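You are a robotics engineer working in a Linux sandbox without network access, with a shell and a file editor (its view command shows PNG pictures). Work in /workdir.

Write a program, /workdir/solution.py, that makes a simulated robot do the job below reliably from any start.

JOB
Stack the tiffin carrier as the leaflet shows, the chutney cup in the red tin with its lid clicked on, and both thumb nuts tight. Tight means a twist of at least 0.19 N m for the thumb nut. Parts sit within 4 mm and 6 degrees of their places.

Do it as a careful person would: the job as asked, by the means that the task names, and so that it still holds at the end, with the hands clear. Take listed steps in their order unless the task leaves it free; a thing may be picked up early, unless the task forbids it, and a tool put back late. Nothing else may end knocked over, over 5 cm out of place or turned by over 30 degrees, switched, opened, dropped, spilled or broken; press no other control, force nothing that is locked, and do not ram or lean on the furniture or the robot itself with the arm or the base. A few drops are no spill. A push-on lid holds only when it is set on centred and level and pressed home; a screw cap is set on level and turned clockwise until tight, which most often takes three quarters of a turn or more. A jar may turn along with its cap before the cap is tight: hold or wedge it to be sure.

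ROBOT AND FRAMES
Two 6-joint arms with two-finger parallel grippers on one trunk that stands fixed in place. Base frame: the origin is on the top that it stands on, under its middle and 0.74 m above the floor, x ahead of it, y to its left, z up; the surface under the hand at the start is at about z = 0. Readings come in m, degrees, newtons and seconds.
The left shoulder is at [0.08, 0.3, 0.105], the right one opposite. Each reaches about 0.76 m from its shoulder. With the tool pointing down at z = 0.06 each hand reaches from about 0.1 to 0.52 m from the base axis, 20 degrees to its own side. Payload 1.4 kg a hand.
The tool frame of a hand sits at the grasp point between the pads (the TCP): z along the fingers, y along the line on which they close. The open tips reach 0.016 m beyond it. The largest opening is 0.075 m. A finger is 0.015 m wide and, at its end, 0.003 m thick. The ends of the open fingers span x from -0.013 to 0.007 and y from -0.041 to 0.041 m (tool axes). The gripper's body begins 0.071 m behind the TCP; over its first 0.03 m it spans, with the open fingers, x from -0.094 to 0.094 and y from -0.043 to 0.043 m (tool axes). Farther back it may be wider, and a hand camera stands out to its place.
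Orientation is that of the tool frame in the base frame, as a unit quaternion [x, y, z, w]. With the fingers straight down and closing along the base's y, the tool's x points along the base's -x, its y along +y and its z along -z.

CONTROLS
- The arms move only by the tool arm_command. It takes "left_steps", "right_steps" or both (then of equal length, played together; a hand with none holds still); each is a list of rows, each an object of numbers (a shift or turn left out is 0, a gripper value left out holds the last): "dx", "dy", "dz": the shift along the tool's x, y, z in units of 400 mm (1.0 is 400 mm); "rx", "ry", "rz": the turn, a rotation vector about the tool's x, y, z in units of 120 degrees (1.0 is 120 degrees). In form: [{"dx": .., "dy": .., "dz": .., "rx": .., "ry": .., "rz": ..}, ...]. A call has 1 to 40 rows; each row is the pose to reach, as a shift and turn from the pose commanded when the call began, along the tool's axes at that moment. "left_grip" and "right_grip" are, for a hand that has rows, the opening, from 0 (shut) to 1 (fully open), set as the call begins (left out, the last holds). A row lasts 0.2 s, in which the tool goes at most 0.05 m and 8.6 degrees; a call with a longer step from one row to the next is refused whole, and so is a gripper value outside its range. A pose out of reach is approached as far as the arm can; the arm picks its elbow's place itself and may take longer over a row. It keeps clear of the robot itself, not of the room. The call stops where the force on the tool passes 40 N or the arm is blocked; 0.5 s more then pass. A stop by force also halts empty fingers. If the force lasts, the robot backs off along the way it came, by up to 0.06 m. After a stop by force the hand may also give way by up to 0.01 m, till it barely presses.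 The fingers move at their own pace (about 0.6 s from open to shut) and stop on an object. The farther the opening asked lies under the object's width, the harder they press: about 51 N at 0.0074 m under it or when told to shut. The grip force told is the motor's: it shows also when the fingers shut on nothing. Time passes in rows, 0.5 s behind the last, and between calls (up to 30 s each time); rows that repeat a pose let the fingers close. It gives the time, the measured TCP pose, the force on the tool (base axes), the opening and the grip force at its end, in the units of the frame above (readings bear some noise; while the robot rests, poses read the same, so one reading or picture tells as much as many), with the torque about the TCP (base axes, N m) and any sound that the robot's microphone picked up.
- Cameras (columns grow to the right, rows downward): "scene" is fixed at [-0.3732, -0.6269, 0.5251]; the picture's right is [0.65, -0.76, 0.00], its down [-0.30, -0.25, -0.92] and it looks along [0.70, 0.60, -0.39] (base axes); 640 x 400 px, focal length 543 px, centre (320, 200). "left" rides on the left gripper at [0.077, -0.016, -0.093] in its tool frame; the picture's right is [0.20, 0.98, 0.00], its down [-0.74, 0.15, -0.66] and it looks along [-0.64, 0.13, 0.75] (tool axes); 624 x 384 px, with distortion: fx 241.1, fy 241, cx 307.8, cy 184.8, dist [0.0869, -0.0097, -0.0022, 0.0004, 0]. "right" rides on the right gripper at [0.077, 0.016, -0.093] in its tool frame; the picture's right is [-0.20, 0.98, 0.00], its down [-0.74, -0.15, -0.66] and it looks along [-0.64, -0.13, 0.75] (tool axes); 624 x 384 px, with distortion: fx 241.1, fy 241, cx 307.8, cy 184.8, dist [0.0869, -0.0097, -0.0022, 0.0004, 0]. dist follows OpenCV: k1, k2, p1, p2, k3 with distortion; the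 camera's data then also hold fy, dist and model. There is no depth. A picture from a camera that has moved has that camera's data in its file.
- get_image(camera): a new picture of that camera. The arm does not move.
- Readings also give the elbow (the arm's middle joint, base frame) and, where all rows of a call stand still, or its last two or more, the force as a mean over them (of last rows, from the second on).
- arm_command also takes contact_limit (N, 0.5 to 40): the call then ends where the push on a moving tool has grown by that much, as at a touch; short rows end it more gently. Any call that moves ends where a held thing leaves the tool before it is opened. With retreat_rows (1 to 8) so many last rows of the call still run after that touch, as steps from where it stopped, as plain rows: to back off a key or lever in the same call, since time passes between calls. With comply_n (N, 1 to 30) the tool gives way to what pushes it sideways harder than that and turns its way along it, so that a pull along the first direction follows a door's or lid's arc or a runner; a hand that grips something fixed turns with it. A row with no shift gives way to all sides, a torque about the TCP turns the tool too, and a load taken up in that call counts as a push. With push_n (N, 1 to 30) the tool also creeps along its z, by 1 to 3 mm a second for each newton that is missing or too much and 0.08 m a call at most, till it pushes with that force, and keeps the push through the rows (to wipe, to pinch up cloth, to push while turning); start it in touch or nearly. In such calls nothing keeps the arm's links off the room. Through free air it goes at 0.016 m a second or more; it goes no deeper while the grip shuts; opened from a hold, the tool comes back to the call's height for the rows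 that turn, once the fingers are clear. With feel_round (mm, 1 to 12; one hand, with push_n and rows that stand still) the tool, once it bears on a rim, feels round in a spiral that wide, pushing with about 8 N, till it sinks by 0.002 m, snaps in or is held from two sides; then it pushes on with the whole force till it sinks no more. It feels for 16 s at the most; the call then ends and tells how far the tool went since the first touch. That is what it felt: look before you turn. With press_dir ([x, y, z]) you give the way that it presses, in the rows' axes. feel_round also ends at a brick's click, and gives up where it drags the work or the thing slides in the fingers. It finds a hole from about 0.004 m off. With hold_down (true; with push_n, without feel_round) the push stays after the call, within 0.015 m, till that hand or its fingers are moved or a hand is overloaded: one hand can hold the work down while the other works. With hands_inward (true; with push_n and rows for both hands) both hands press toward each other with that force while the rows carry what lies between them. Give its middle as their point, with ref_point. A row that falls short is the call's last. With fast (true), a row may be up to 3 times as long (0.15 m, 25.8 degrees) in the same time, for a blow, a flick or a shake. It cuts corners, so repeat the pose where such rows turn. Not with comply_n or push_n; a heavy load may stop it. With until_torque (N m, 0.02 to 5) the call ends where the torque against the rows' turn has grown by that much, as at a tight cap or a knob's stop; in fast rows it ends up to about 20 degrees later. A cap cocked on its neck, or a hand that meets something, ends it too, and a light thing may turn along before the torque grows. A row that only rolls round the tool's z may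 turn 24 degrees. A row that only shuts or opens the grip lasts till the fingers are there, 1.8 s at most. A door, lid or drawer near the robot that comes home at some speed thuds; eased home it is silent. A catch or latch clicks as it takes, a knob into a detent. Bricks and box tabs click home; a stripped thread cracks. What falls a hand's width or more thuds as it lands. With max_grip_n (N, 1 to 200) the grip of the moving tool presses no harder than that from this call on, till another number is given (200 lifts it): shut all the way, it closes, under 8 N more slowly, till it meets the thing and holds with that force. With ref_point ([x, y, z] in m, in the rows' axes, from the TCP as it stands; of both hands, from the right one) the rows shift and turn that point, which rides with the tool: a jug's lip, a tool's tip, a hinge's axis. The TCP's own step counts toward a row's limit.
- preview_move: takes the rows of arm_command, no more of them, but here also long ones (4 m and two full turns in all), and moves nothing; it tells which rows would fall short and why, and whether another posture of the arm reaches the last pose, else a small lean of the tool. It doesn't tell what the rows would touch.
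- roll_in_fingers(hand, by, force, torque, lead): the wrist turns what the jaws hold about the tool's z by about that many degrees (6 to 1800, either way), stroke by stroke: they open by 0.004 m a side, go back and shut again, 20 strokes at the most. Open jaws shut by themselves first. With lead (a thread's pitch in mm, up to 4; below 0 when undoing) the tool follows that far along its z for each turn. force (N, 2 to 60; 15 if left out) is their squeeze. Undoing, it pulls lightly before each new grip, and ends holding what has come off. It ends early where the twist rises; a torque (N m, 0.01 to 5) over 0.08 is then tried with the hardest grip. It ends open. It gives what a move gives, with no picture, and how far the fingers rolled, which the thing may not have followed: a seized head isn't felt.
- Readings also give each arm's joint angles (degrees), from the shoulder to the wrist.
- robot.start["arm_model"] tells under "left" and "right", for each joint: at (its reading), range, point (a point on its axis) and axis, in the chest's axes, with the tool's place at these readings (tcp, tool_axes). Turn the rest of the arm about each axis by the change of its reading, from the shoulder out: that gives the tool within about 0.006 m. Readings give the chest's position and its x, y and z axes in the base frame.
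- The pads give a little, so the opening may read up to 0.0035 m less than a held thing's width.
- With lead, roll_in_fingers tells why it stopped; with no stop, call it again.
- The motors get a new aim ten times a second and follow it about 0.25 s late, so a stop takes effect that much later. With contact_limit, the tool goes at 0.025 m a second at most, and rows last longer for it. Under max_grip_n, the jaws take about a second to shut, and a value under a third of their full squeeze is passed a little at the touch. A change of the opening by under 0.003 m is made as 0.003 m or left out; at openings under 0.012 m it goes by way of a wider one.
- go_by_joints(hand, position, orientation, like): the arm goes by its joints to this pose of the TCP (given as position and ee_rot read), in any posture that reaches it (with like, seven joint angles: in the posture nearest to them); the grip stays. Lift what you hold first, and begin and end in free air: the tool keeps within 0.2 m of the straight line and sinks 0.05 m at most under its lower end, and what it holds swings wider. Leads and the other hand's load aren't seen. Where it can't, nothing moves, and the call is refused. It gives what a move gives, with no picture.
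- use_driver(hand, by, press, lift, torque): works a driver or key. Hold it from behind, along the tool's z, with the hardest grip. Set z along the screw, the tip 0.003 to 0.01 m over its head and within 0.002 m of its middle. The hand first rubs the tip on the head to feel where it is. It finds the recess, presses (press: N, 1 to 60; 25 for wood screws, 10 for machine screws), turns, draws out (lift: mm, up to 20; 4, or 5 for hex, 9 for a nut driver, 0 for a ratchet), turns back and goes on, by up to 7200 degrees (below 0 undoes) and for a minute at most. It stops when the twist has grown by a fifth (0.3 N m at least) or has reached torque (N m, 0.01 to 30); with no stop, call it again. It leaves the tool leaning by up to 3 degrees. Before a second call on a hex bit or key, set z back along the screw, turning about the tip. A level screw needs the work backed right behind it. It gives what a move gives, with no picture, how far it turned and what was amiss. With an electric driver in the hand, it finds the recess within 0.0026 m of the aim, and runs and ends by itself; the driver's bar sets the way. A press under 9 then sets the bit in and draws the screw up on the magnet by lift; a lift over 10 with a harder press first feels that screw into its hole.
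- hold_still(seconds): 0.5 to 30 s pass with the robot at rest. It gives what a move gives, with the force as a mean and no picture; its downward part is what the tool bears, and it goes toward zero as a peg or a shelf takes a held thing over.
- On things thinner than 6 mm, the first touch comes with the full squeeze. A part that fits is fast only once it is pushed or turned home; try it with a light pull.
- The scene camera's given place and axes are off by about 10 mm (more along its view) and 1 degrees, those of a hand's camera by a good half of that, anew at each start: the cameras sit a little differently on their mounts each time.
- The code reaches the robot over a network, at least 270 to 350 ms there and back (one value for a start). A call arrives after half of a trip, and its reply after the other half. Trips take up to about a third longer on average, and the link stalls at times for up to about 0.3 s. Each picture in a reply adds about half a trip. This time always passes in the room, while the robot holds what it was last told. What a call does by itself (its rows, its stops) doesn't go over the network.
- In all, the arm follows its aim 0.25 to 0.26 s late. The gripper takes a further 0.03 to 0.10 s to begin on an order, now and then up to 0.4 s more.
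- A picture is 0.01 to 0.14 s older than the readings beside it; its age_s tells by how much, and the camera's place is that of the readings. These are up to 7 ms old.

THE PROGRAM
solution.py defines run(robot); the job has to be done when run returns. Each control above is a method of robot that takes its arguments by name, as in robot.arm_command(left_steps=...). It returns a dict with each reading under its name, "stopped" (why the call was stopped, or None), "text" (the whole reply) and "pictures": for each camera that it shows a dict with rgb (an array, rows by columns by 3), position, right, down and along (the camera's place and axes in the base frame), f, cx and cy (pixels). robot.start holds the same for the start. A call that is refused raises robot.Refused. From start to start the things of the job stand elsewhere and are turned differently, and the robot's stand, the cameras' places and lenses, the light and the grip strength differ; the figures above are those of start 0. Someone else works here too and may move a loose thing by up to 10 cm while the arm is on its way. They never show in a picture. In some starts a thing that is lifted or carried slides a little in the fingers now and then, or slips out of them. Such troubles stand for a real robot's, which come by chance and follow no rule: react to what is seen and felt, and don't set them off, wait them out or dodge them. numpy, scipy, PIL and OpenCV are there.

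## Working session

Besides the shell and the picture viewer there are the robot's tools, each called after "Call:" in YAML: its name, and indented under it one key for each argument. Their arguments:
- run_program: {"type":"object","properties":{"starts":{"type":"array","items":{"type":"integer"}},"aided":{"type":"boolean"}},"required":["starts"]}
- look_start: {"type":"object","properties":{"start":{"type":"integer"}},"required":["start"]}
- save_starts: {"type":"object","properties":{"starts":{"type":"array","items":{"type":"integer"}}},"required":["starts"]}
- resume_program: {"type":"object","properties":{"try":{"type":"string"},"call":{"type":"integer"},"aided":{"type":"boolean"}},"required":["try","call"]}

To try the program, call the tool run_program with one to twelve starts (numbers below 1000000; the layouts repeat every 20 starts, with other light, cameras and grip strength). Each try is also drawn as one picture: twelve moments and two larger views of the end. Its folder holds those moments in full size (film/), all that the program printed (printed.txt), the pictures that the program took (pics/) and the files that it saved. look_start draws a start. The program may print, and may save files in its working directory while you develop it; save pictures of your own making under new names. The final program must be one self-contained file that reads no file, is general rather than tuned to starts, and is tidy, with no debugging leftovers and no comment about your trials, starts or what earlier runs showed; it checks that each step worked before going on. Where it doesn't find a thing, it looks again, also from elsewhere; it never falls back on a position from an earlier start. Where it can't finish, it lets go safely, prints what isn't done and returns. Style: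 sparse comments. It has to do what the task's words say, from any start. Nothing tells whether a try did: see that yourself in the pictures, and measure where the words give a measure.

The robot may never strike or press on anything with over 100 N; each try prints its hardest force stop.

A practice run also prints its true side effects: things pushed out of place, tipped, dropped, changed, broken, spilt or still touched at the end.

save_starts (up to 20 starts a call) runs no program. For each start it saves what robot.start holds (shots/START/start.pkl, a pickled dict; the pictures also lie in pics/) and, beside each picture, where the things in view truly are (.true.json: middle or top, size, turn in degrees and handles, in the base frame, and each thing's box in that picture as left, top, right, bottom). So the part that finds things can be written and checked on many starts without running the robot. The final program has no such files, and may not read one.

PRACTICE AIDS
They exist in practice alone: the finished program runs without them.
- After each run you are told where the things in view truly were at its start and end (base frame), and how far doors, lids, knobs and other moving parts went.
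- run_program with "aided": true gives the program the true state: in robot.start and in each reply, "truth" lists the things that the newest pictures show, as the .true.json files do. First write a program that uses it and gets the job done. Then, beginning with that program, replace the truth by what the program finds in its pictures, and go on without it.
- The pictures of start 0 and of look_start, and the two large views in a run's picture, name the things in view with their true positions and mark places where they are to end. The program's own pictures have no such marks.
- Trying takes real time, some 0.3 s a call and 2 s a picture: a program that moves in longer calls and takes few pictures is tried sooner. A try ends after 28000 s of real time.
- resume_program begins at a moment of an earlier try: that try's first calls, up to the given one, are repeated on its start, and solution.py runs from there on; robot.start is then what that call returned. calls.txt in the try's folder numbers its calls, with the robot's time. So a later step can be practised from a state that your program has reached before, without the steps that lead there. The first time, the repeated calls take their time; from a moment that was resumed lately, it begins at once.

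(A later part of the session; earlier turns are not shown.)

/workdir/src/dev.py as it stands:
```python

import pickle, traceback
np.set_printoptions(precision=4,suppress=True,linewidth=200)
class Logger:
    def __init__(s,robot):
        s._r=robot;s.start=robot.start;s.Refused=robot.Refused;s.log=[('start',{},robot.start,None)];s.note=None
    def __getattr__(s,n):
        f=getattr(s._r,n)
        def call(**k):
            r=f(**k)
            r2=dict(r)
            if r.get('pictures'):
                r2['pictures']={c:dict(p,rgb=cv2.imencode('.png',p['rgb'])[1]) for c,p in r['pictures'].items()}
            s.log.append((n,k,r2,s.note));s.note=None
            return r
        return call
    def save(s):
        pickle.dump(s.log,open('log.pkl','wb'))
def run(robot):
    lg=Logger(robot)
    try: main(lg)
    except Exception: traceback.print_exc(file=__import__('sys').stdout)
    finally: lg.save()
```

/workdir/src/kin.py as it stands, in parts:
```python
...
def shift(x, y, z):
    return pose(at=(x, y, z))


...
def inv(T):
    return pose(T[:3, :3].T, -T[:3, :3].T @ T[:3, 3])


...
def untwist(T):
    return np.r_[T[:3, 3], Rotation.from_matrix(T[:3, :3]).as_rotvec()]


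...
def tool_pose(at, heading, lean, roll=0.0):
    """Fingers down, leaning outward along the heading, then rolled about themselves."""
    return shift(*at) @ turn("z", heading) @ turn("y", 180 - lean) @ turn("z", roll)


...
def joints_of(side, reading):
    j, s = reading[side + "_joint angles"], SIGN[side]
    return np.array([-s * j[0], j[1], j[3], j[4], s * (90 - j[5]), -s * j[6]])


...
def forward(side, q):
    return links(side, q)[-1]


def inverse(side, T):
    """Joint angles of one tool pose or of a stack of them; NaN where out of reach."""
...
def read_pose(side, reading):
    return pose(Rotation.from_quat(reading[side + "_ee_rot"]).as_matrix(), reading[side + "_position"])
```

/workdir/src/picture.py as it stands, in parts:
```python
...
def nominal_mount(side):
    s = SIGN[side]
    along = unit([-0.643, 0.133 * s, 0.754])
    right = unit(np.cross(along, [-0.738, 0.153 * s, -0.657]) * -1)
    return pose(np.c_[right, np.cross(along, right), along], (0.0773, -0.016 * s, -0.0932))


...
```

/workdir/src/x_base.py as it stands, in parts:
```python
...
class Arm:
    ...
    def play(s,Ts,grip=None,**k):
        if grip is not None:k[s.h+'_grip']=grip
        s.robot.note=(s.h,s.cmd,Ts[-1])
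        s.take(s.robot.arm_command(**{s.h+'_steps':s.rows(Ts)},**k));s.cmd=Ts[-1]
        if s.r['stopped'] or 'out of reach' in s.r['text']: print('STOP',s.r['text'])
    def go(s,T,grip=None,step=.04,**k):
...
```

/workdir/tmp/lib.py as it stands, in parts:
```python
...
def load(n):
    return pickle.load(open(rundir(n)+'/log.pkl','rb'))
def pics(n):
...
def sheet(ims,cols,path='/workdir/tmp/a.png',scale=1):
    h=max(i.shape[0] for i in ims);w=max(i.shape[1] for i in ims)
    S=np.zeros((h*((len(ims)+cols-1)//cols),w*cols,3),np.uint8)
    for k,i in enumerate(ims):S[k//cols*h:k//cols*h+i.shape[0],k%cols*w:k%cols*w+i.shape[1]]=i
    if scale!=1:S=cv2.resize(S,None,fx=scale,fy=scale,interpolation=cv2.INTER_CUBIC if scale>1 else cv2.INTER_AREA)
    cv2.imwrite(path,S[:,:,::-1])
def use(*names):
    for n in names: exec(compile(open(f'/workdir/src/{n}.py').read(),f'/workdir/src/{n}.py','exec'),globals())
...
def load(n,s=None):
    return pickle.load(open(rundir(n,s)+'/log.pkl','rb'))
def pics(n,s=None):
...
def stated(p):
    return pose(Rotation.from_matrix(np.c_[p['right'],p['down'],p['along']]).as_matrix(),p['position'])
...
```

View /workdir/start0/pics/000_scene.png

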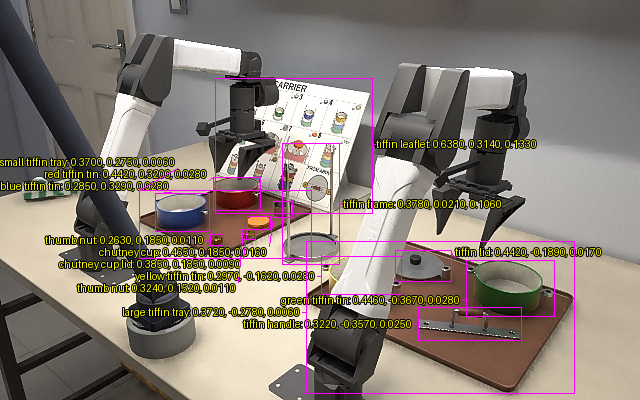

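```bash
cd /workdir && python -c "
exec(open('tmp/lib.py').read())
P=[p for p in pics(4,2) if p['cam']!='scene']
print([(i,p['cam'],p['call']) for i,p in enumerate(P)])
sheet([p['rgb'] for p in P[2:14]],3,scale=1)
sheet([p['rgb'] for p in P[14:26]],3,path='tmp/b.png',scale=1)
"
```

```text
[(0, 'right', 0), (1, 'left', 0), (2, 'right', 3), (3, 'right', 5), (4, 'right', 7), (5, 'right', 9), (6, 'right', 11), (7, 'right', 14), (8, 'right', 16), (9, 'right', 21), (10, 'right', 25), (11, 'right', 29), (12, 'right', 31), (13, 'left', 35), (14, 'left', 38), (15, 'left', 42), (16, 'left', 44), (17, 'left', 46), (18, 'left', 49), (19, 'left', 52), (20, 'left', 54), (21, 'right', 59), (22, 'left', 60), (23, 'right', 62), (24, 'left', 63), (25, 'right', 66), (26, 'left', 67)]
```

View /workdir/tmp/a.png

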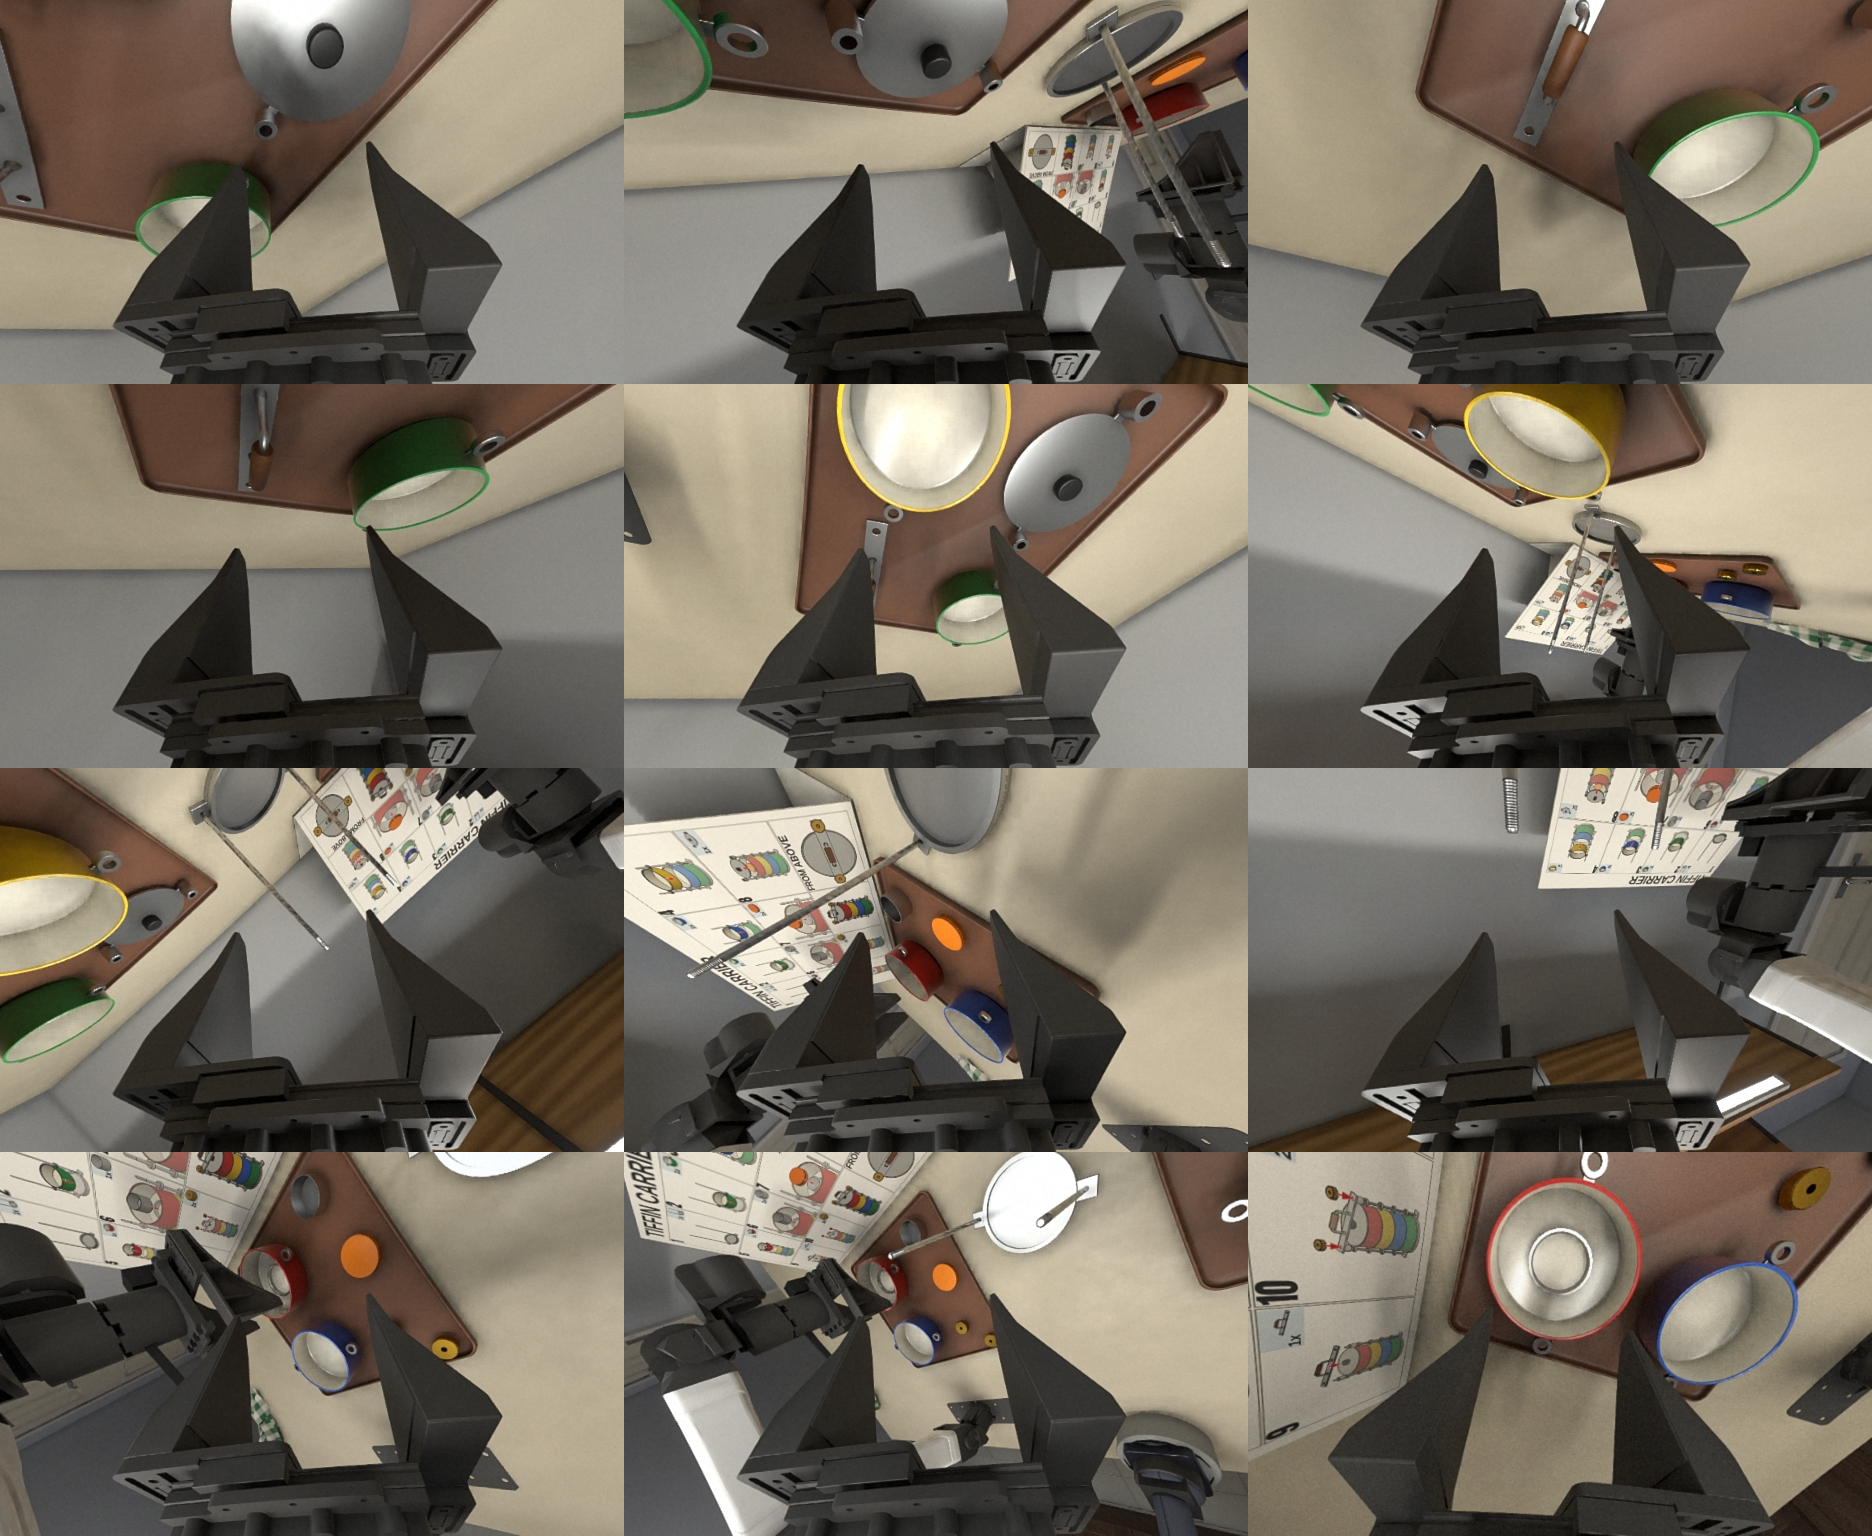

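View /workdir/tmp/b.png

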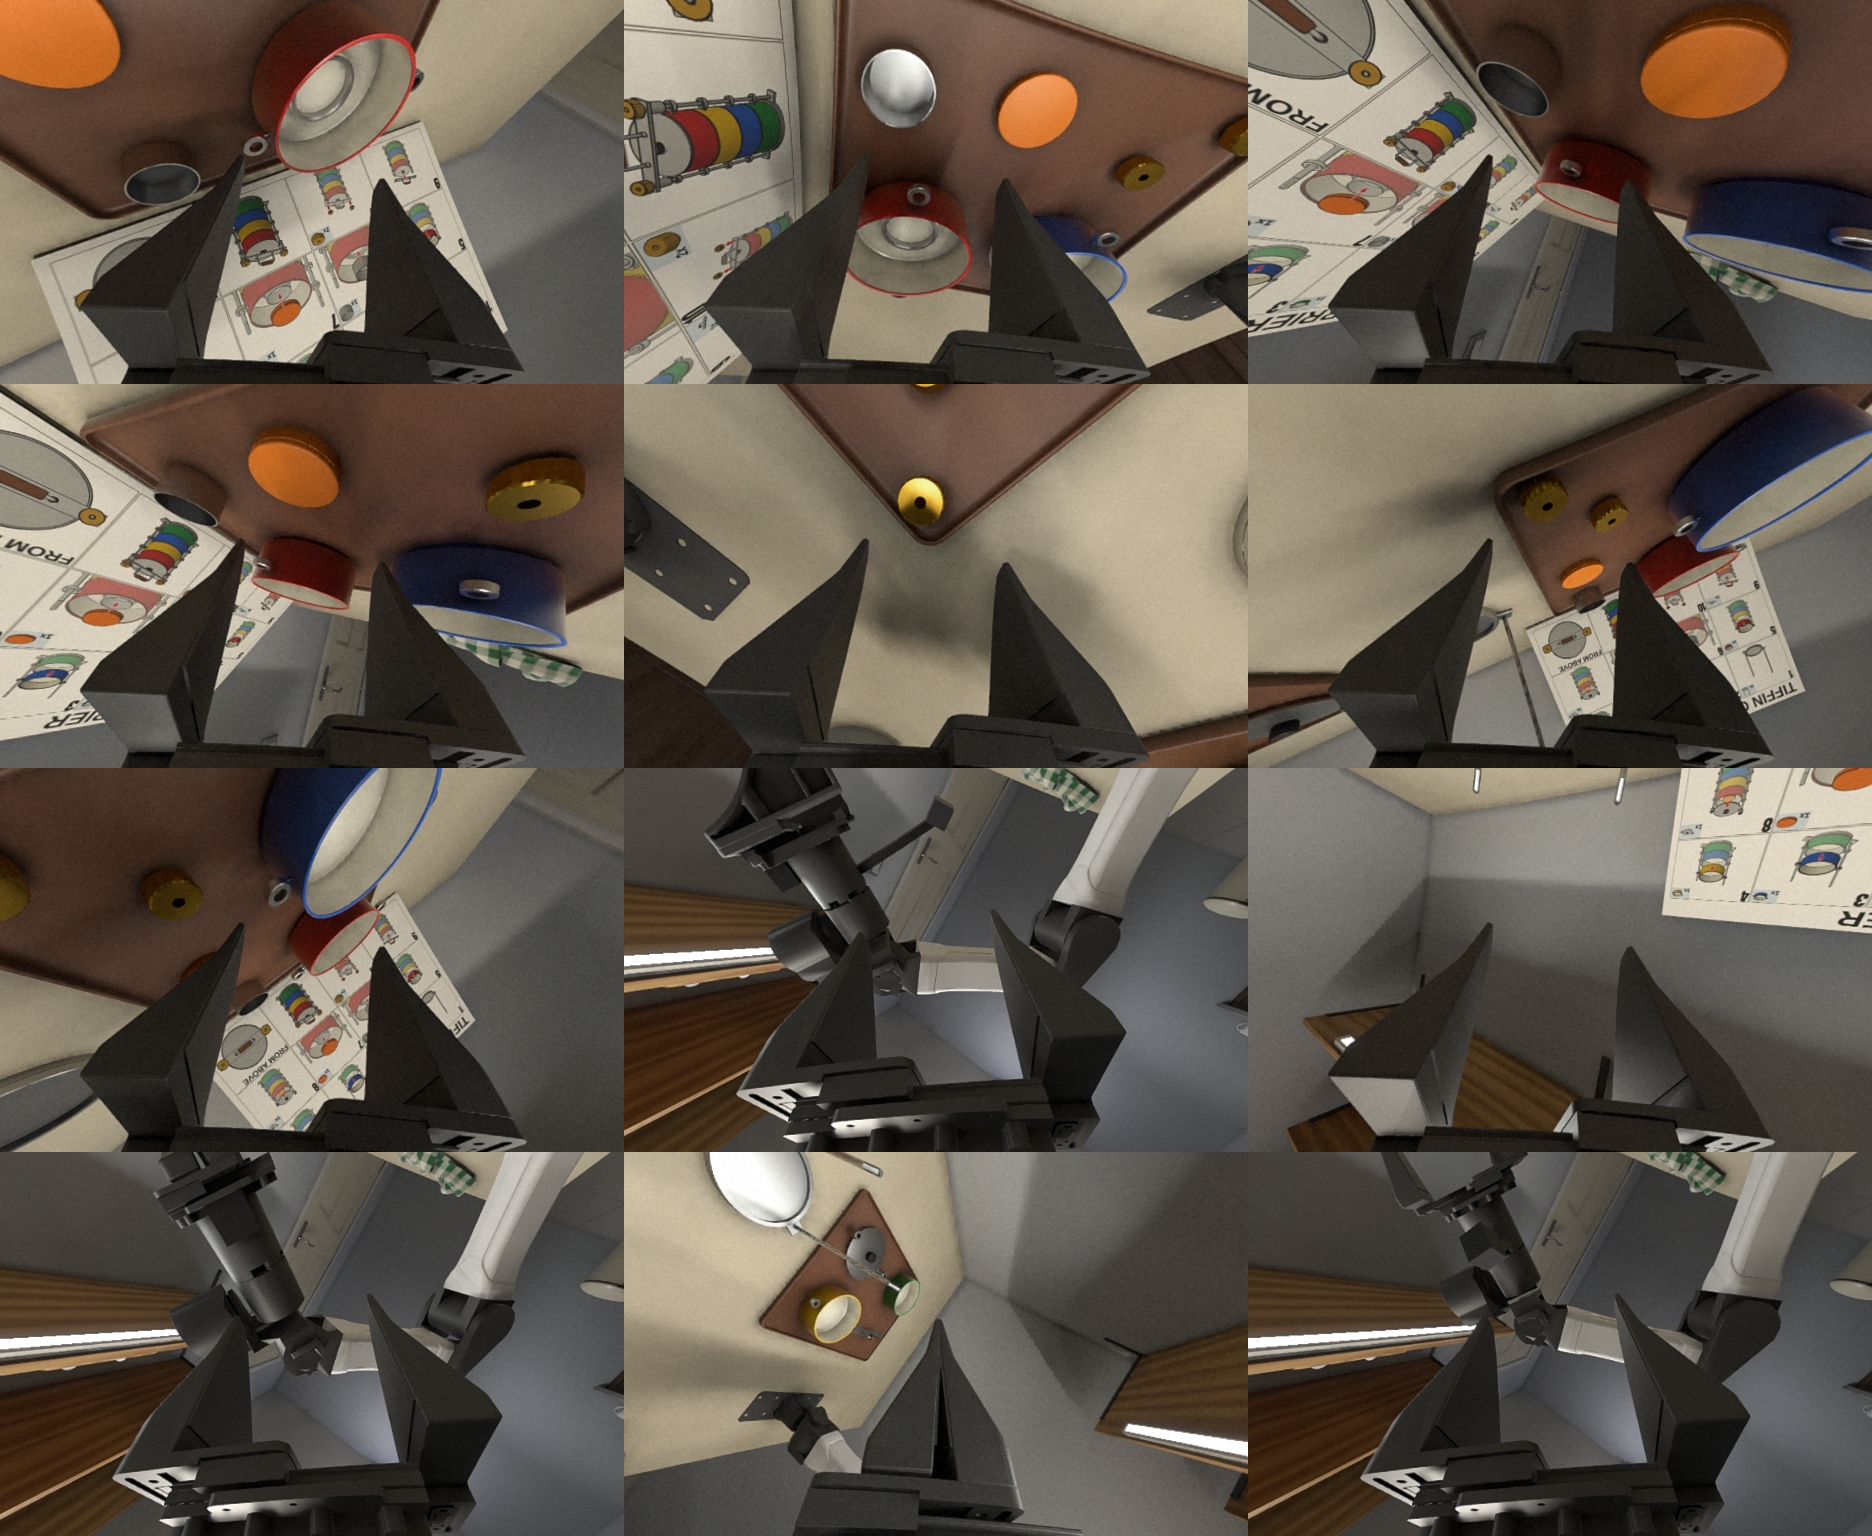

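```bash
cd /workdir && python -c "
exec(open('tmp/lib.py').read());use('kin','shapes','picture')
L=load(4,2)
r=L[2][2];print({k:v for k,v in r.items() if k not in('text','truth','pictures')});print(r['text'])
p=pics(4,2)[3];print({k:v for k,v in p.items() if k not in('rgb','truth','reading','note')})
print(p['truth'] if not isinstance(p['truth'],dict) else p['truth'].keys())
for p in pics(4,2)[2:10]:
    M=inv(read_pose(p['cam'],p['reading']))@stated(p);print(untwist(inv(nominal_mount(p['cam']))@M)*np.r_[[1000]*3,[57.3]*3], joints_of(p['cam'],p['reading'])-inverse(p['cam'],read_pose(p['cam'],p['reading'])))
for n,k,r,note in L[:50]:
    if n=='arm_command' and note is not None:
        h,a,b=note;qa,qb=inverse(h,a),inverse(h,b);print(h[0],qb.round(0),np.sign(qb-qa).astype(int),(qb-inverse(h,read_pose(h,r))).round(2))
" 2>&1 | cut -c1-900
```

```text
{'stopped': None, 'time_s': 2.6, 'left_position': [0.3983, 0.2932, 0.1105], 'left_ee_rot': [-0.004, 1.0, -0.007, -0.004], 'left_contact_force': [0.3, -0.1, 1.0], 'left_torque': [0.02, 0.03, -0.01], 'left_opening': 0.075, 'left_grip_force': 0.0, 'left_joint angles': [0.6, 25.1, 0.0, 77.2, 78.1, 89.2, 1.1], 'left_elbow': [0.1918, 0.2991, 0.3439], 'right_position': [0.4506, -0.2405, 0.0883], 'right_ee_rot': [0.37, 0.929, 0.018, 0.013], 'right_contact_force': [-2.4, -0.3, -0.7], 'right_torque': [-0.08, 0.05, 0.02], 'right_opening': 0.075, 'right_grip_force': 0.1, 'right_joint angles': [3.4, 32.6, 0.0, 70.9, 74.3, 88.7, 47.0], 'right_elbow': [0.222, -0.2899, 0.327], "right joints allow a turn about the tool's z of": [70.0, -170.0], 'chest position': [-0.0001, -0.0, 0.1051], 'chest axes': [[1.0, 0.0, 0.0], [0.0, 1.0, 0.0], [0.0, 0.0, 1.0]]}
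time_s: 2.6
left_position: [0.3983, 0.2932, 0.1105]
left_ee_rot: [-0.004, 1.0, -0.007, -0.004]
left_contact_force: [0.3, -0.1, 1.0]
left_torque: [0.02, 0.03, -0.01]
left_opening: 0.075
left_grip_force: 0.0
left_joint angles: [0.6, 25.1, 0.0, 77.2, 78.1, 89.2, 1.1]
left_elbow: [0.1918, 0.2991, 0.3439]
right_position: [0.4506, -0.2405, 0.0883]
right_ee_rot: [0.37, 0.929, 0.018, 0.013]
right_contact_force: [-2.4, -0.3, -0.7]
right_torque: [-0.08, 0.05, 0.02]
right_opening: 0.075
right_grip_force: 0.1
right_joint angles: [3.4, 32.6, 0.0, 70.9, 74.3, 88.7, 47.0]
right_elbow: [0.222, -0.2899, 0.327]
right joints allow a turn about the tool's z of: [70.0, -170.0]
chest position: [-0.0001, -0.0, 0.1051]
chest axes: [[1.0, 0.0, 0.0], [0.0, 1.0, 0.0], [0.0, 0.0, 1.0]]
{'position': array([ 0.4034, -0.1772,  0.1817]), 'right': array([0.8248, 0.5636, 0.045 ]), 'down': array([ 0.4014, -0.6398,  0.6553]), 'along': array([ 0.3982, -0.5226, -0.754 ]), 'f': 241.1, 'cx': 307.8, 'cy': 184.8, 'fy': 241.0, 'dist': array([ 0.0869, -0.0097, -0.0022,  0.0004,  0.    ]), 'model': 'radial', 'age_s': 0.046, 'cam': 'right', 'call': 3}
[{'name': 'tiffin frame', 'centre': [0.407, 0.02, 0.106], 'size': [0.154, 0.116, 0.213], 'yaw': -110.0, 'tilt': 0, 'foot_top_z': [0.0, 0.213]}, {'name': 'green tiffin tin', 'centre': [0.442, -0.37, 0.028], 'size': [0.149, 0.11, 0.048], 'yaw': -86.0, 'tilt': 0, 'foot_top_z': [0.004, 0.052]}, {'name': 'blue tiffin tin', 'centre': [0.298, 0.32, 0.028], 'size': [0.149, 0.11, 0.048], 'yaw': -95.0, 'tilt': 0, 'foot_top_z': [0.004, 0.052]}, {'name': 'yellow tiffin tin', 'centre': [0.298, -0.192, 0.028], 'size': [0.149, 0.11, 0.048], 'yaw': -93.0, 'tilt': 0, 'foot_top_z': [0.004, 0.052]}, {'name': 'red tiffin tin', 'centre': [0.442, 0.32, 0.028], 'size': [0.149, 0.11, 0.048],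 'yaw': -84.0, 'tilt': 0, 'foot_top_z': [0.004, 0.052]}, {'name': 'chutney cup', 'centre': [0.478, 0.192, 0.016], 'size': [0.044, 0.044, 0.024], 'yaw': -63.0, 'tilt': 0, 'foot_top_z': [0.004, 0.028]}, {'name': 'tiffin lid', 
[ 0.0874 -0.1631  0.259   0.0402  0.0374 -0.0329] [ 0.0204  0.0091 -0.0981  0.1409  0.1058  0.0761]
[ 1.6166  0.3884 -0.15    0.1359 -0.3258  0.4109] [-0.0764  0.0657 -0.1024  0.0627 -0.0681  0.0671]
[-1.4063  0.2498  0.038  -0.1297  0.4785 -0.2304] [-0.0894 -0.0004  0.0066 -0.0951 -0.1034 -0.023 ]
[ 0.5     0.2728 -0.5511  0.1143 -0.2327  0.0632] [ 0.0195  0.0484 -0.1071  0.1234  0.0133  0.0603]
[ 1.7872  0.2148  0.8195 -0.3531 -0.3466  0.3691] [ 0.0409  0.0118 -0.1158  0.0652 -0.0001  0.0841]
[-0.193   0.3666 -1.6354  0.5246 -0.1084 -0.0432] [-0.0038  0.0242 -0.0797 -0.0109  0.0539  0.0774]
[-1.286   0.4887 -0.1884 -0.0623  0.2065 -0.2212] [-0.0992 -0.0126 -0.102   0.1695 -0.1236 -0.1756]
[ 1.2525  0.3467  0.0109  0.0172 -0.3423  0.387 ] [-0.0112  0.005  -0.1012  0.1151 -0.0013  0.0578]
r [ 4. 34. 71. 73. -2. 48.] [ 1  1 -1 -1 -1  1] [ 0.31  1.05  0.22 -0.99 -0.95  1.18]
r [ -0.  12.  99.  47. -32. -32.] [-1 -1  1 -1 -1 -1] [-0.51 -1.3   1.   -1.01 -1.33 -1.26]
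r [-25.  18.  92.  78.   1.  23.] [-1  1 -1  1  1  1] [-0.26  1.35 -1.43  0.75  0.8   1.07]
r [  2. -14. 123.  54.  31.  54.] [ 1 -1  1 -1  1  1] [ 0.65 -0.11  0.43 -0.75  1.77  1.46]
r [  6.   1. 102.  77.  -2.  63.] [ 1  1 -1  1 -1  1] [ 0.01  0.73 -1.17  0.95 -1.32  0.35]
r [ 36. -34. 135.  48.  11. -13.] [ 1 -1  1 -1  1 -1] [ 0.05 -0.37  0.88 -1.42  0.76 -2.23]
r [ 40. -39. 139.  44.  13. -24.] [ 1 -1  1 -1  1 -1] [ 0.14 -0.42  0.87 -0.85  0.79 -1.29]
r [ 56. -34. 131.  28.  23.  56.] [ 1  1 -1 -1  1  1] [ 0.54  0.21 -1.27 -0.7   1.26  1.37]
r [ 56. -34.  60.  70.  11.  56.] [ 1  1 -1  1 -1  1] [ 158.65  -16.22   -3.74 -147.6    43.71  176.51]
r [ 63.   2.  60.  70.  15. -31.] [ 1  1  1 -1  1 -1] [-0.64  0.08  1.01 -1.   -1.77 -2.31]
r [ 65.  10.  60.  70.  15. -49.] [ 1  1  1  1  1 -1] [ 0.03  0.36  0.94 -1.05 -0.5  -1.06]
r [ 65.  18. 102.  30.  31. -49.] [ 1  1  1 -1  1 -1] [-0.24  0.65  0.77 -1.38  1.26 -0.31]
r [ 65.  10.  60.  70.  15. -49.] [-1 -1 -1  1 -1 -1] [ 0.14 -0.91 -0.38  1.34 -1.06 -0.16]
r [46. -6. 60. 70. 11. -3.] [-1 -1 -1  1 -1  1] [-0.9  -0.37 -0.59  0.95 -1.04  0.69]
r [ 46.  -6. 104.  19.  22.  -3.] [ 0  1  1 -1  1 -1] [-0.1  -0.82  0.92 -2.01  1.3  -0.48]
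r [46. -6. 60. 70. 11. -3.] [ 0  1 -1  1 -1  1] [ 0.24  0.34 -1.34  1.94 -0.99  0.6 ]
r [ 63.  10.  60.  70.   9. -84.] [ 1  1  1  0 -1 -1] [ 0.5   0.73 -0.07 -0.26 -0.65 -1.17]
r [ 63.  32.  57.  61.  19. -84.] [ 0  1 -1 -1  1  0] [-0.46  0.14 -0.96 -0.99  1.07 -0.71]
r [  48.   16.   55.   81.    3. -104.] [-1 -1 -1  1 -1 -1] [-0.13 -0.9  -0.25  1.22 -0.93 -1.21]
r [  6.  12.  58.  74.   1. -40.] [-1 -1  1 -1 -1  1] [-0.31 -1.33  1.17 -1.3  -0.88  0.74]
r [-20.  10.  60.  70.  -0.   0.] [-1 -1  1 -1 -1  1] [-0.36 -1.2   0.65 -0.92 -1.13  0.89]
l [ 20.  27.  78.  78.  14. -82.] [ 1  1  1 -1  1 -1] [ 0.44  1.26  0.56  0.1   1.07 -1.21]
l [-15.  21.  87.  62. -30. -16.] [-1 -1  1 -1 -1  1] [-0.18 -1.51  0.73 -1.   -1.56  2.02]
l [-20.  20.  89.  60. -35.  -7.] [-1 -1  1 -1 -1  1] [-0.06 -1.67  0.97 -1.14 -1.22  1.05]
l [-20.  10.  60.  70. -18.  -7.] [-1 -1 -1  1  1 -1] [-0.21 -0.79 -0.78  1.4   0.5   0.57]
l [  -4.   10.   60.   70.    1. -101.] [ 1  1 -1 -1  1 -1] [ 0.27 -0.43 -0.8   0.78  0.72 -1.44]
l [  -4.   22.   90.   64.    3. -101.] [ 1  1  1 -1  1  1] [ 0.32  0.96  0.51 -0.76  0.58 -0.58]
l [-27.  10. 107.  46. -40. -92.] [-1 -1  1 -1 -1  1] [-0.22 -1.37  0.91 -0.98 -1.59  1.17]
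l [-31.  -2. 122.  43. -35. -83.] [-1 -1  1 -1  1  1] [-0.35 -1.03  0.36 -0.46  0.71  1.23]
l [-50.   3. 120.  54. -24.  -4.] [-1  1 -1  1  1  1] [-0.33  0.81 -0.44  1.27  1.01  2.23]
l [-68.   8. 119.  64. -12.  75.] [-1  1 -1  1  1  1] [-0.53  0.88 -0.92  1.2   0.77  1.07]
```

```bash
cd /workdir && cat > src/x3.py <<'EOF'
def main(robot):
    A=Arm(robot,'right');h='right'
    def show(tag,r=None):
        r=r or A.r;q=inverse(h,read_pose(h,r));print(f"{tag:10s} t={r['time_s']:6.1f}",(inverse(h,A.cmd)-q).round(2),(1000*(A.cmd-read_pose(h,r))[:3,3]).round(1),r[h+'_contact_force'],r['stopped'] or '')
    show('start')
    for i in range(3):show('hold',robot.hold_still(seconds=1))
    for q0 in ([-10,5,80,60,15,20],[-20,25,60,50,-20,-40]):
        q0=np.array(q0,float)
        A.go(forward(h,q0));show('go')
        for s in(.5,.5,1,3):show('hold',robot.hold_still(seconds=s))
        q=q0.copy()
        for d in [.4]*7+[-.4]*8+[3,-.2,-.2,-3,.1]:
            q=q+d;A.play([forward(h,q)]);show('step %.1f'%d)
            if abs(d)>1:show('hold',robot.hold_still(seconds=1))
    A.go(forward(h,np.array([0,0,90,75,0,0.])))
    A.go(tool_pose((.12,-.52,.06),-75,20),grip=0);show('above')
    T=A.cmd.copy()
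    A.play([shift(0,0,-.01*i)@T for i in range(1,8)],contact_limit=4);show('touch');print(A.r['text'][:400]);z=A.now[2,3];print(z)
    A.cmd=A.now.copy()
    show('hold',robot.hold_still(seconds=1))
    A.play([A.cmd]);show('zero')
    A.play([shift(0,0,.03)@A.cmd]);show('up');show('hold',robot.hold_still(seconds=1))
    A.play([shift(0,0,-.025)@A.cmd]);show('down')
    for i in range(7):
        A.play([shift(0,0,-.005)@A.cmd]*3);show('press');print(A.now[2,3])
    A.play([shift(0,0,.03)@A.cmd,shift(0,0,.06)@A.cmd]);show('up')
EOF
cat src/kin.py src/x_base.py src/x3.py src/dev.py > solution.py
```

```text
(no output)
```

Call:
run_program:
  starts: [2]
  aided: true

```text
start 2: the program ran to its end; ended at 69 s after 51 calls; force stops 0; side effects: none; picture: runs/006_start2/film.png
truly, at the start (base frame, m): tiffin frame middle [0.407, 0.02, 0.106], turned -110.0 degrees; green tiffin tin middle [0.442, -0.37, 0.028], turned -86.0 degrees; blue tiffin tin middle [0.298, 0.32, 0.028], turned -95.0 degrees; yellow tiffin tin middle [0.298, -0.192, 0.028], turned -93.0 degrees; red tiffin tin middle [0.442, 0.32, 0.028], turned -84.0 degrees; chutney cup middle [0.478, 0.192, 0.016], turned -63.0 degrees; tiffin lid middle [0.442, -0.192, 0.017], turned -94.0 degrees; tiffin handle middle [0.298, -0.37, 0.025], turned -82.0 degrees; chutney cup lid middle [0.385, 0.185, 0.009], turned -90.0 degrees; thumb nut middle [0.284, 0.207, 0.011], turned -80.0 degrees; thumb nut middle [0.24, 0.162, 0.011], turned -81.0 degrees; small tiffin tray middle [0.37, 0.275, 0.006], turned -90.0 degrees; large tiffin tray middle [0.37, -0.28, 0.006], turned -90.0 degrees; tiffin leaflet middle [0.64, 0.29, 0.133], turned -90.0 degrees
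truly, at the end (base frame, m): tiffin frame middle [0.407, 0.02, 0.106], turned -110.0 degrees; green tiffin tin middle [0.442, -0.37, 0.028], turned -86.0 degrees; blue tiffin tin middle [0.298, 0.32, 0.028], turned -95.0 degrees; yellow tiffin tin middle [0.298, -0.192, 0.028], turned -93.0 degrees; red tiffin tin middle [0.442, 0.32, 0.028], turned -84.0 degrees; chutney cup middle [0.478, 0.192, 0.016], turned -63.0 degrees; tiffin lid middle [0.442, -0.192, 0.017], turned -94.0 degrees; tiffin handle middle [0.298, -0.37, 0.025], turned -82.0 degrees; chutney cup lid middle [0.385, 0.185, 0.009], turned -90.0 degrees; thumb nut middle [0.284, 0.207, 0.011], turned -80.0 degrees; thumb nut middle [0.24, 0.162, 0.011], turned -81.0 degrees; small tiffin tray middle [0.37, 0.275, 0.006], turned -90.0 degrees; tiffin leaflet middle [0.64, 0.29, 0.133], turned -90.0 degrees; large tiffin tray middle [0.37, -0.28, 0.006], turned -90.0 degrees
.0] 
hold       t=  45.1 [-0.26  1.19 -1.34 -0.57 -0.97 -0.66] [ 6.9 -2.4  0.7] [-3.9, 2.0, -2.7] 
hold       t=  46.4 [-0.29  1.31 -1.54 -0.37 -1.09 -0.75] [ 6.9 -2.3  0.6] [-4.3, 3.2, -2.5] 
hold       t=  48.2 [-0.28  1.25 -1.42 -0.44 -1.09 -0.74] [ 6.8 -2.2  0.4] [-3.8, 2.8, -2.8] 
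hold       t=  52.1 [-0.23  1.25 -1.4  -0.37 -1.01 -0.74] [ 6.6 -1.9  0.1] [-4.9, 1.5, -3.4] 
step 0.4   t=  53.1 [ 0.04  1.61 -1.02  0.02 -0.53 -0.25] [ 5.7 -0.2 -6.9] [-3.3, 0.9, -1.6] 
step 0.4   t=  54.3 [ 0.32  1.06 -0.36  0.2  -0.12 -0.  ] [ 3.   2.4 -7.2] [-3.3, 0.9, -1.9] 
step 0.4   t=  55.5 [ 0.5   1.47 -0.05  0.64  0.3   0.41] [  1.6   3.5 -14. ] [-0.7, -0.7, 1.3] 
step 0.4   t=  56.6 [0.5  1.41 0.3  0.96 0.68 0.75] [ -0.8   3.4 -16.7] [-1.2, 0.6, 0.1] 
step 0.4   t=  57.6 [0.33 1.15 0.96 0.75 0.62 0.84] [ -2.7   2.6 -18.1] [-0.8, -1.0, 0.3] 
step 0.4   t=  58.7 [0.37 1.42 0.51 0.94 0.45 0.68] [ -1.9   3.  -17.6] [0.1, 0.1, 1.0] 
step 0.4   t=  59.9 [0.45 1.42 0.22 1.33 0.68 0.55] [ -2.8   3.3 -16.6] [-0.9, -0.6, 1.3] 
step -0.4  t=  60.9 [ 0.16  0.98 -0.25  0.68  0.43  0.24] [-0.3  0.4 -8.3] [-0.7, 0.5, 0.1] 
step -0.4  t=  62.0 [-0.15  0.64 -0.73  0.4  -0.14 -0.14] [ 1.1 -1.4 -1.5] [-1.7, 0.7, -1.7] 
step -0.4  t=  63.2 [-0.27  0.15 -0.85 -0.06 -0.49 -0.55] [ 2.3 -2.1  4.6] [-2.2, 2.2, -2.7] 
step -0.4  t=  64.5 [-0.5  -0.13 -0.86 -0.37 -0.91 -0.7 ] [ 2.5 -3.2  8. ] [-2.1, 1.2, -2.6] 
step -0.4  t=  65.6 [-0.41 -0.59 -0.78 -0.76 -1.01 -0.88] [ 3.1 -2.3 12.4] [-0.7, 1.2, -0.9] 
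step -0.4  t=  66.7 [-0.41 -1.   -0.76 -1.14 -1.05 -0.81] [ 3.4 -2.4 16.8] [-1.4, 1.1, -2.2] 
step -0.4  t=  67.8 [-0.59 -1.39 -0.66 -1.46 -1.31 -0.7 ] [ 2.9 -3.  20.6] [-1.2, 1.6, -1.4] 
step -0.4  t=  68.9 [-0.46 -1.56 -1.1  -0.94 -1.13 -0.62] [ 1.7 -1.9 23.8] [1.1, 0.8, -1.9] 
Traceback (most recent call last):
  File "solution.py", line 255, in run
    try: main(lg)
         ~~~~^^^^
  File "solution.py", line 221, in main
    q=q+d;A.play([forward(h,q)]);show('step %.1f'%d)
          ~~~~~~^^^^^^^^^^^^^^^^
  File "solution.py", line 159, in play
    s.take(s.robot.arm_command(**{s.h+'_steps':s.rows(Ts)},**k));s.cmd=Ts[-1]
           ~~~~~~~~~~~~~~~~~~~^^^^^^^^^^^^^^^^^^^^^^^^^^^^^^^^^
  File "solution.py", line 244, in call
    r=f(**k)
Refused: row 1 steps farther than a row can; nothing moved
```

```bash
cd /workdir && head -48 runs/006_start2/printed.txt
```

```text
start      t=   0.0 [0. 0. 0. 0. 0. 0.] [0. 0. 0.] [0.8, -0.8, 1.1] 
hold       t=   1.8 [-0.03 -0.    0.    0.    0.   -0.03] [ 0.  -0.2  0. ] [0.2, 0.4, 0.0] 
hold       t=   3.6 [-0.03 -0.    0.    0.    0.   -0.03] [ 0.  -0.2  0. ] [0.6, -0.4, 1.0] 
hold       t=   5.4 [-0.03 -0.    0.    0.    0.   -0.03] [ 0.  -0.2  0. ] [-0.2, 0.0, 0.2] 
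go         t=   7.9 [-0.38 -1.07  1.22 -1.4   0.89  0.79] [-0.9 -4.5  2.4] [3.8, -0.8, 3.7] 
hold       t=   9.2 [-0.39 -0.96  1.05 -1.12  0.75  0.44] [-1.4 -4.3  2.2] [3.5, -0.5, 2.5] 
hold       t=  10.6 [-0.38 -0.93  1.   -1.09  0.75  0.44] [-1.3 -4.3  2.3] [2.6, 0.0, 3.6] 
hold       t=  12.4 [-0.35 -1.05  1.16 -1.27  0.8   0.47] [-1.2 -4.2  2.4] [3.3, -0.2, 2.5] 
hold       t=  16.2 [-0.38 -0.98  1.01 -1.18  0.65  0.46] [-1.  -4.   2.6] [3.7, -0.2, 1.8] 
step 0.4   t=  17.3 [-0.01 -0.56  0.9  -0.48  0.84  0.52] [-2.  -1.9 -0.6] [1.9, -0.8, 2.9] 
step 0.4   t=  18.4 [ 0.2  -0.16  0.43 -0.11  0.9   0.78] [-1.  -0.5 -1. ] [1.1, -0.8, 1.2] 
step 0.4   t=  19.4 [0.51 0.16 0.81 0.08 0.94 0.77] [-1.7  1.5 -5.5] [1.1, -0.7, 2.5] 
step 0.4   t=  20.5 [0.38 0.54 0.88 0.58 0.79 0.92] [-3.2  1.4 -9. ] [1.2, -1.7, 2.2] 
step 0.4   t=  21.5 [0.39 0.88 0.58 0.87 0.78 0.72] [-3.   1.3 -9.8] [0.2, -1.1, 1.6] 
step 0.4   t=  22.6 [0.23 1.14 0.55 1.11 0.65 0.74] [ -3.7   0.7 -11.4] [0.1, -0.6, 1.0] 
step 0.4   t=  23.6 [0.46 1.2  0.42 1.15 0.81 0.57] [ -3.4   1.5 -10.9] [-0.5, -0.5, 2.0] 
step -0.4  t=  24.7 [0.05 0.7  0.08 0.55 0.21 0.18] [-1.2  0.1 -5.4] [-1.1, -0.2, 0.2] 
step -0.4  t=  25.7 [-0.16  0.39 -0.47  0.23 -0.13 -0.16] [ 0.9 -0.9 -0.2] [-0.5, 0.8, 0.1] 
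step -0.4  t=  26.8 [-0.53 -0.01 -0.85 -0.18 -0.56 -0.67] [ 2.3 -2.7  4.9] [-0.6, 0.0, -1.6] 
step -0.4  t=  27.9 [-0.32 -0.43 -0.62 -0.55 -0.63 -0.6 ] [ 2.7 -1.1  6.8] [-1.1, 0.5, -2.5] 
step -0.4  t=  29.0 [-0.64 -0.78 -0.97 -0.93 -1.   -0.9 ] [ 4.  -2.6 11.4] [-1.2, 0.5, -2.0] 
step -0.4  t=  30.0 [-0.43 -1.08 -1.26 -1.02 -0.95 -0.89] [ 4.7 -1.6 15.3] [1.1, 0.8, -1.4] 
step -0.4  t=  31.1 [-0.4  -1.18 -1.27 -0.96 -0.74 -0.71] [ 4.  -1.8 16.3] [0.6, -0.2, -2.4] 
step -0.4  t=  32.2 [-0.37 -1.34 -0.98 -1.13 -0.93 -0.75] [ 3.6 -1.  16. ] [0.3, 1.4, -1.4] 
step 3.0   t=  33.2 [0.37 1.25 0.4  1.06 1.35 1.09] [ -3.1  -0.3 -10.8] [0.6, -0.8, 1.2] 
hold       t=  35.0 [0.3  1.16 0.42 0.8  0.88 0.6 ] [ -2.3   0.1 -10.1] [0.9, -0.2, 1.6] 
step -0.2  t=  36.1 [ 0.16  0.92 -0.12  0.64  0.79  0.53] [-0.7 -0.7 -5.5] [-1.6, -0.3, -1.0] 
step -0.2  t=  37.1 [-0.02  0.7  -0.27  0.39  0.46  0.26] [ 0.2 -1.3 -3.1] [-0.7, 0.5, 0.3] 
step -3.0  t=  38.2 [-0.19 -1.32 -0.66 -1.6  -1.19 -1.21] [ 4.7  0.4 14.9] [-0.1, 0.0, -1.2] 
hold       t=  40.0 [-0.15 -0.92 -0.56 -1.2  -0.7  -0.88] [ 3.6 -0.3 11.2] [0.4, 0.7, -2.1] 
step 0.1   t=  41.1 [-0.09 -0.76 -0.52 -0.99 -0.63 -0.8 ] [3.2 0.1 9.6] [0.6, 0.2, -0.3] 
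go         t=  43.7 [-0.29  1.38 -1.69 -0.35 -1.39 -1.29] [ 7.6 -2.   1.1] [-3.7, 1.4, -3.0] 
hold       t=  45.1 [-0.26  1.19 -1.34 -0.57 -0.97 -0.66] [ 6.9 -2.4  0.7] [-3.9, 2.0, -2.7] 
hold       t=  46.4 [-0.29  1.31 -1.54 -0.37 -1.09 -0.75] [ 6.9 -2.3  0.6] [-4.3, 3.2, -2.5] 
hold       t=  48.2 [-0.28  1.25 -1.42 -0.44 -1.09 -0.74] [ 6.8 -2.2  0.4] [-3.8, 2.8, -2.8] 
hold       t=  52.1 [-0.23  1.25 -1.4  -0.37 -1.01 -0.74] [ 6.6 -1.9  0.1] [-4.9, 1.5, -3.4] 
step 0.4   t=  53.1 [ 0.04  1.61 -1.02  0.02 -0.53 -0.25] [ 5.7 -0.2 -6.9] [-3.3, 0.9, -1.6] 
step 0.4   t=  54.3 [ 0.32  1.06 -0.36  0.2  -0.12 -0.  ] [ 3.   2.4 -7.2] [-3.3, 0.9, -1.9] 
step 0.4   t=  55.5 [ 0.5   1.47 -0.05  0.64  0.3   0.41] [  1.6   3.5 -14. ] [-0.7, -0.7, 1.3] 
step 0.4   t=  56.6 [0.5  1.41 0.3  0.96 0.68 0.75] [ -0.8   3.4 -16.7] [-1.2, 0.6, 0.1] 
step 0.4   t=  57.6 [0.33 1.15 0.96 0.75 0.62 0.84] [ -2.7   2.6 -18.1] [-0.8, -1.0, 0.3] 
step 0.4   t=  58.7 [0.37 1.42 0.51 0.94 0.45 0.68] [ -1.9   3.  -17.6] [0.1, 0.1, 1.0] 
step 0.4   t=  59.9 [0.45 1.42 0.22 1.33 0.68 0.55] [ -2.8   3.3 -16.6] [-0.9, -0.6, 1.3] 
step -0.4  t=  60.9 [ 0.16  0.98 -0.25  0.68  0.43  0.24] [-0.3  0.4 -8.3] [-0.7, 0.5, 0.1] 
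step -0.4  t=  62.0 [-0.15  0.64 -0.73  0.4  -0.14 -0.14] [ 1.1 -1.4 -1.5] [-1.7, 0.7, -1.7] 
step -0.4  t=  63.2 [-0.27  0.15 -0.85 -0.06 -0.49 -0.55] [ 2.3 -2.1  4.6] [-2.2, 2.2, -2.7] 
step -0.4  t=  64.5 [-0.5  -0.13 -0.86 -0.37 -0.91 -0.7 ] [ 2.5 -3.2  8. ] [-2.1, 1.2, -2.6] 
step -0.4  t=  65.6 [-0.41 -0.59 -0.78 -0.76 -1.01 -0.88] [ 3.1 -2.3 12.4] [-0.7, 1.2, -0.9] 
```

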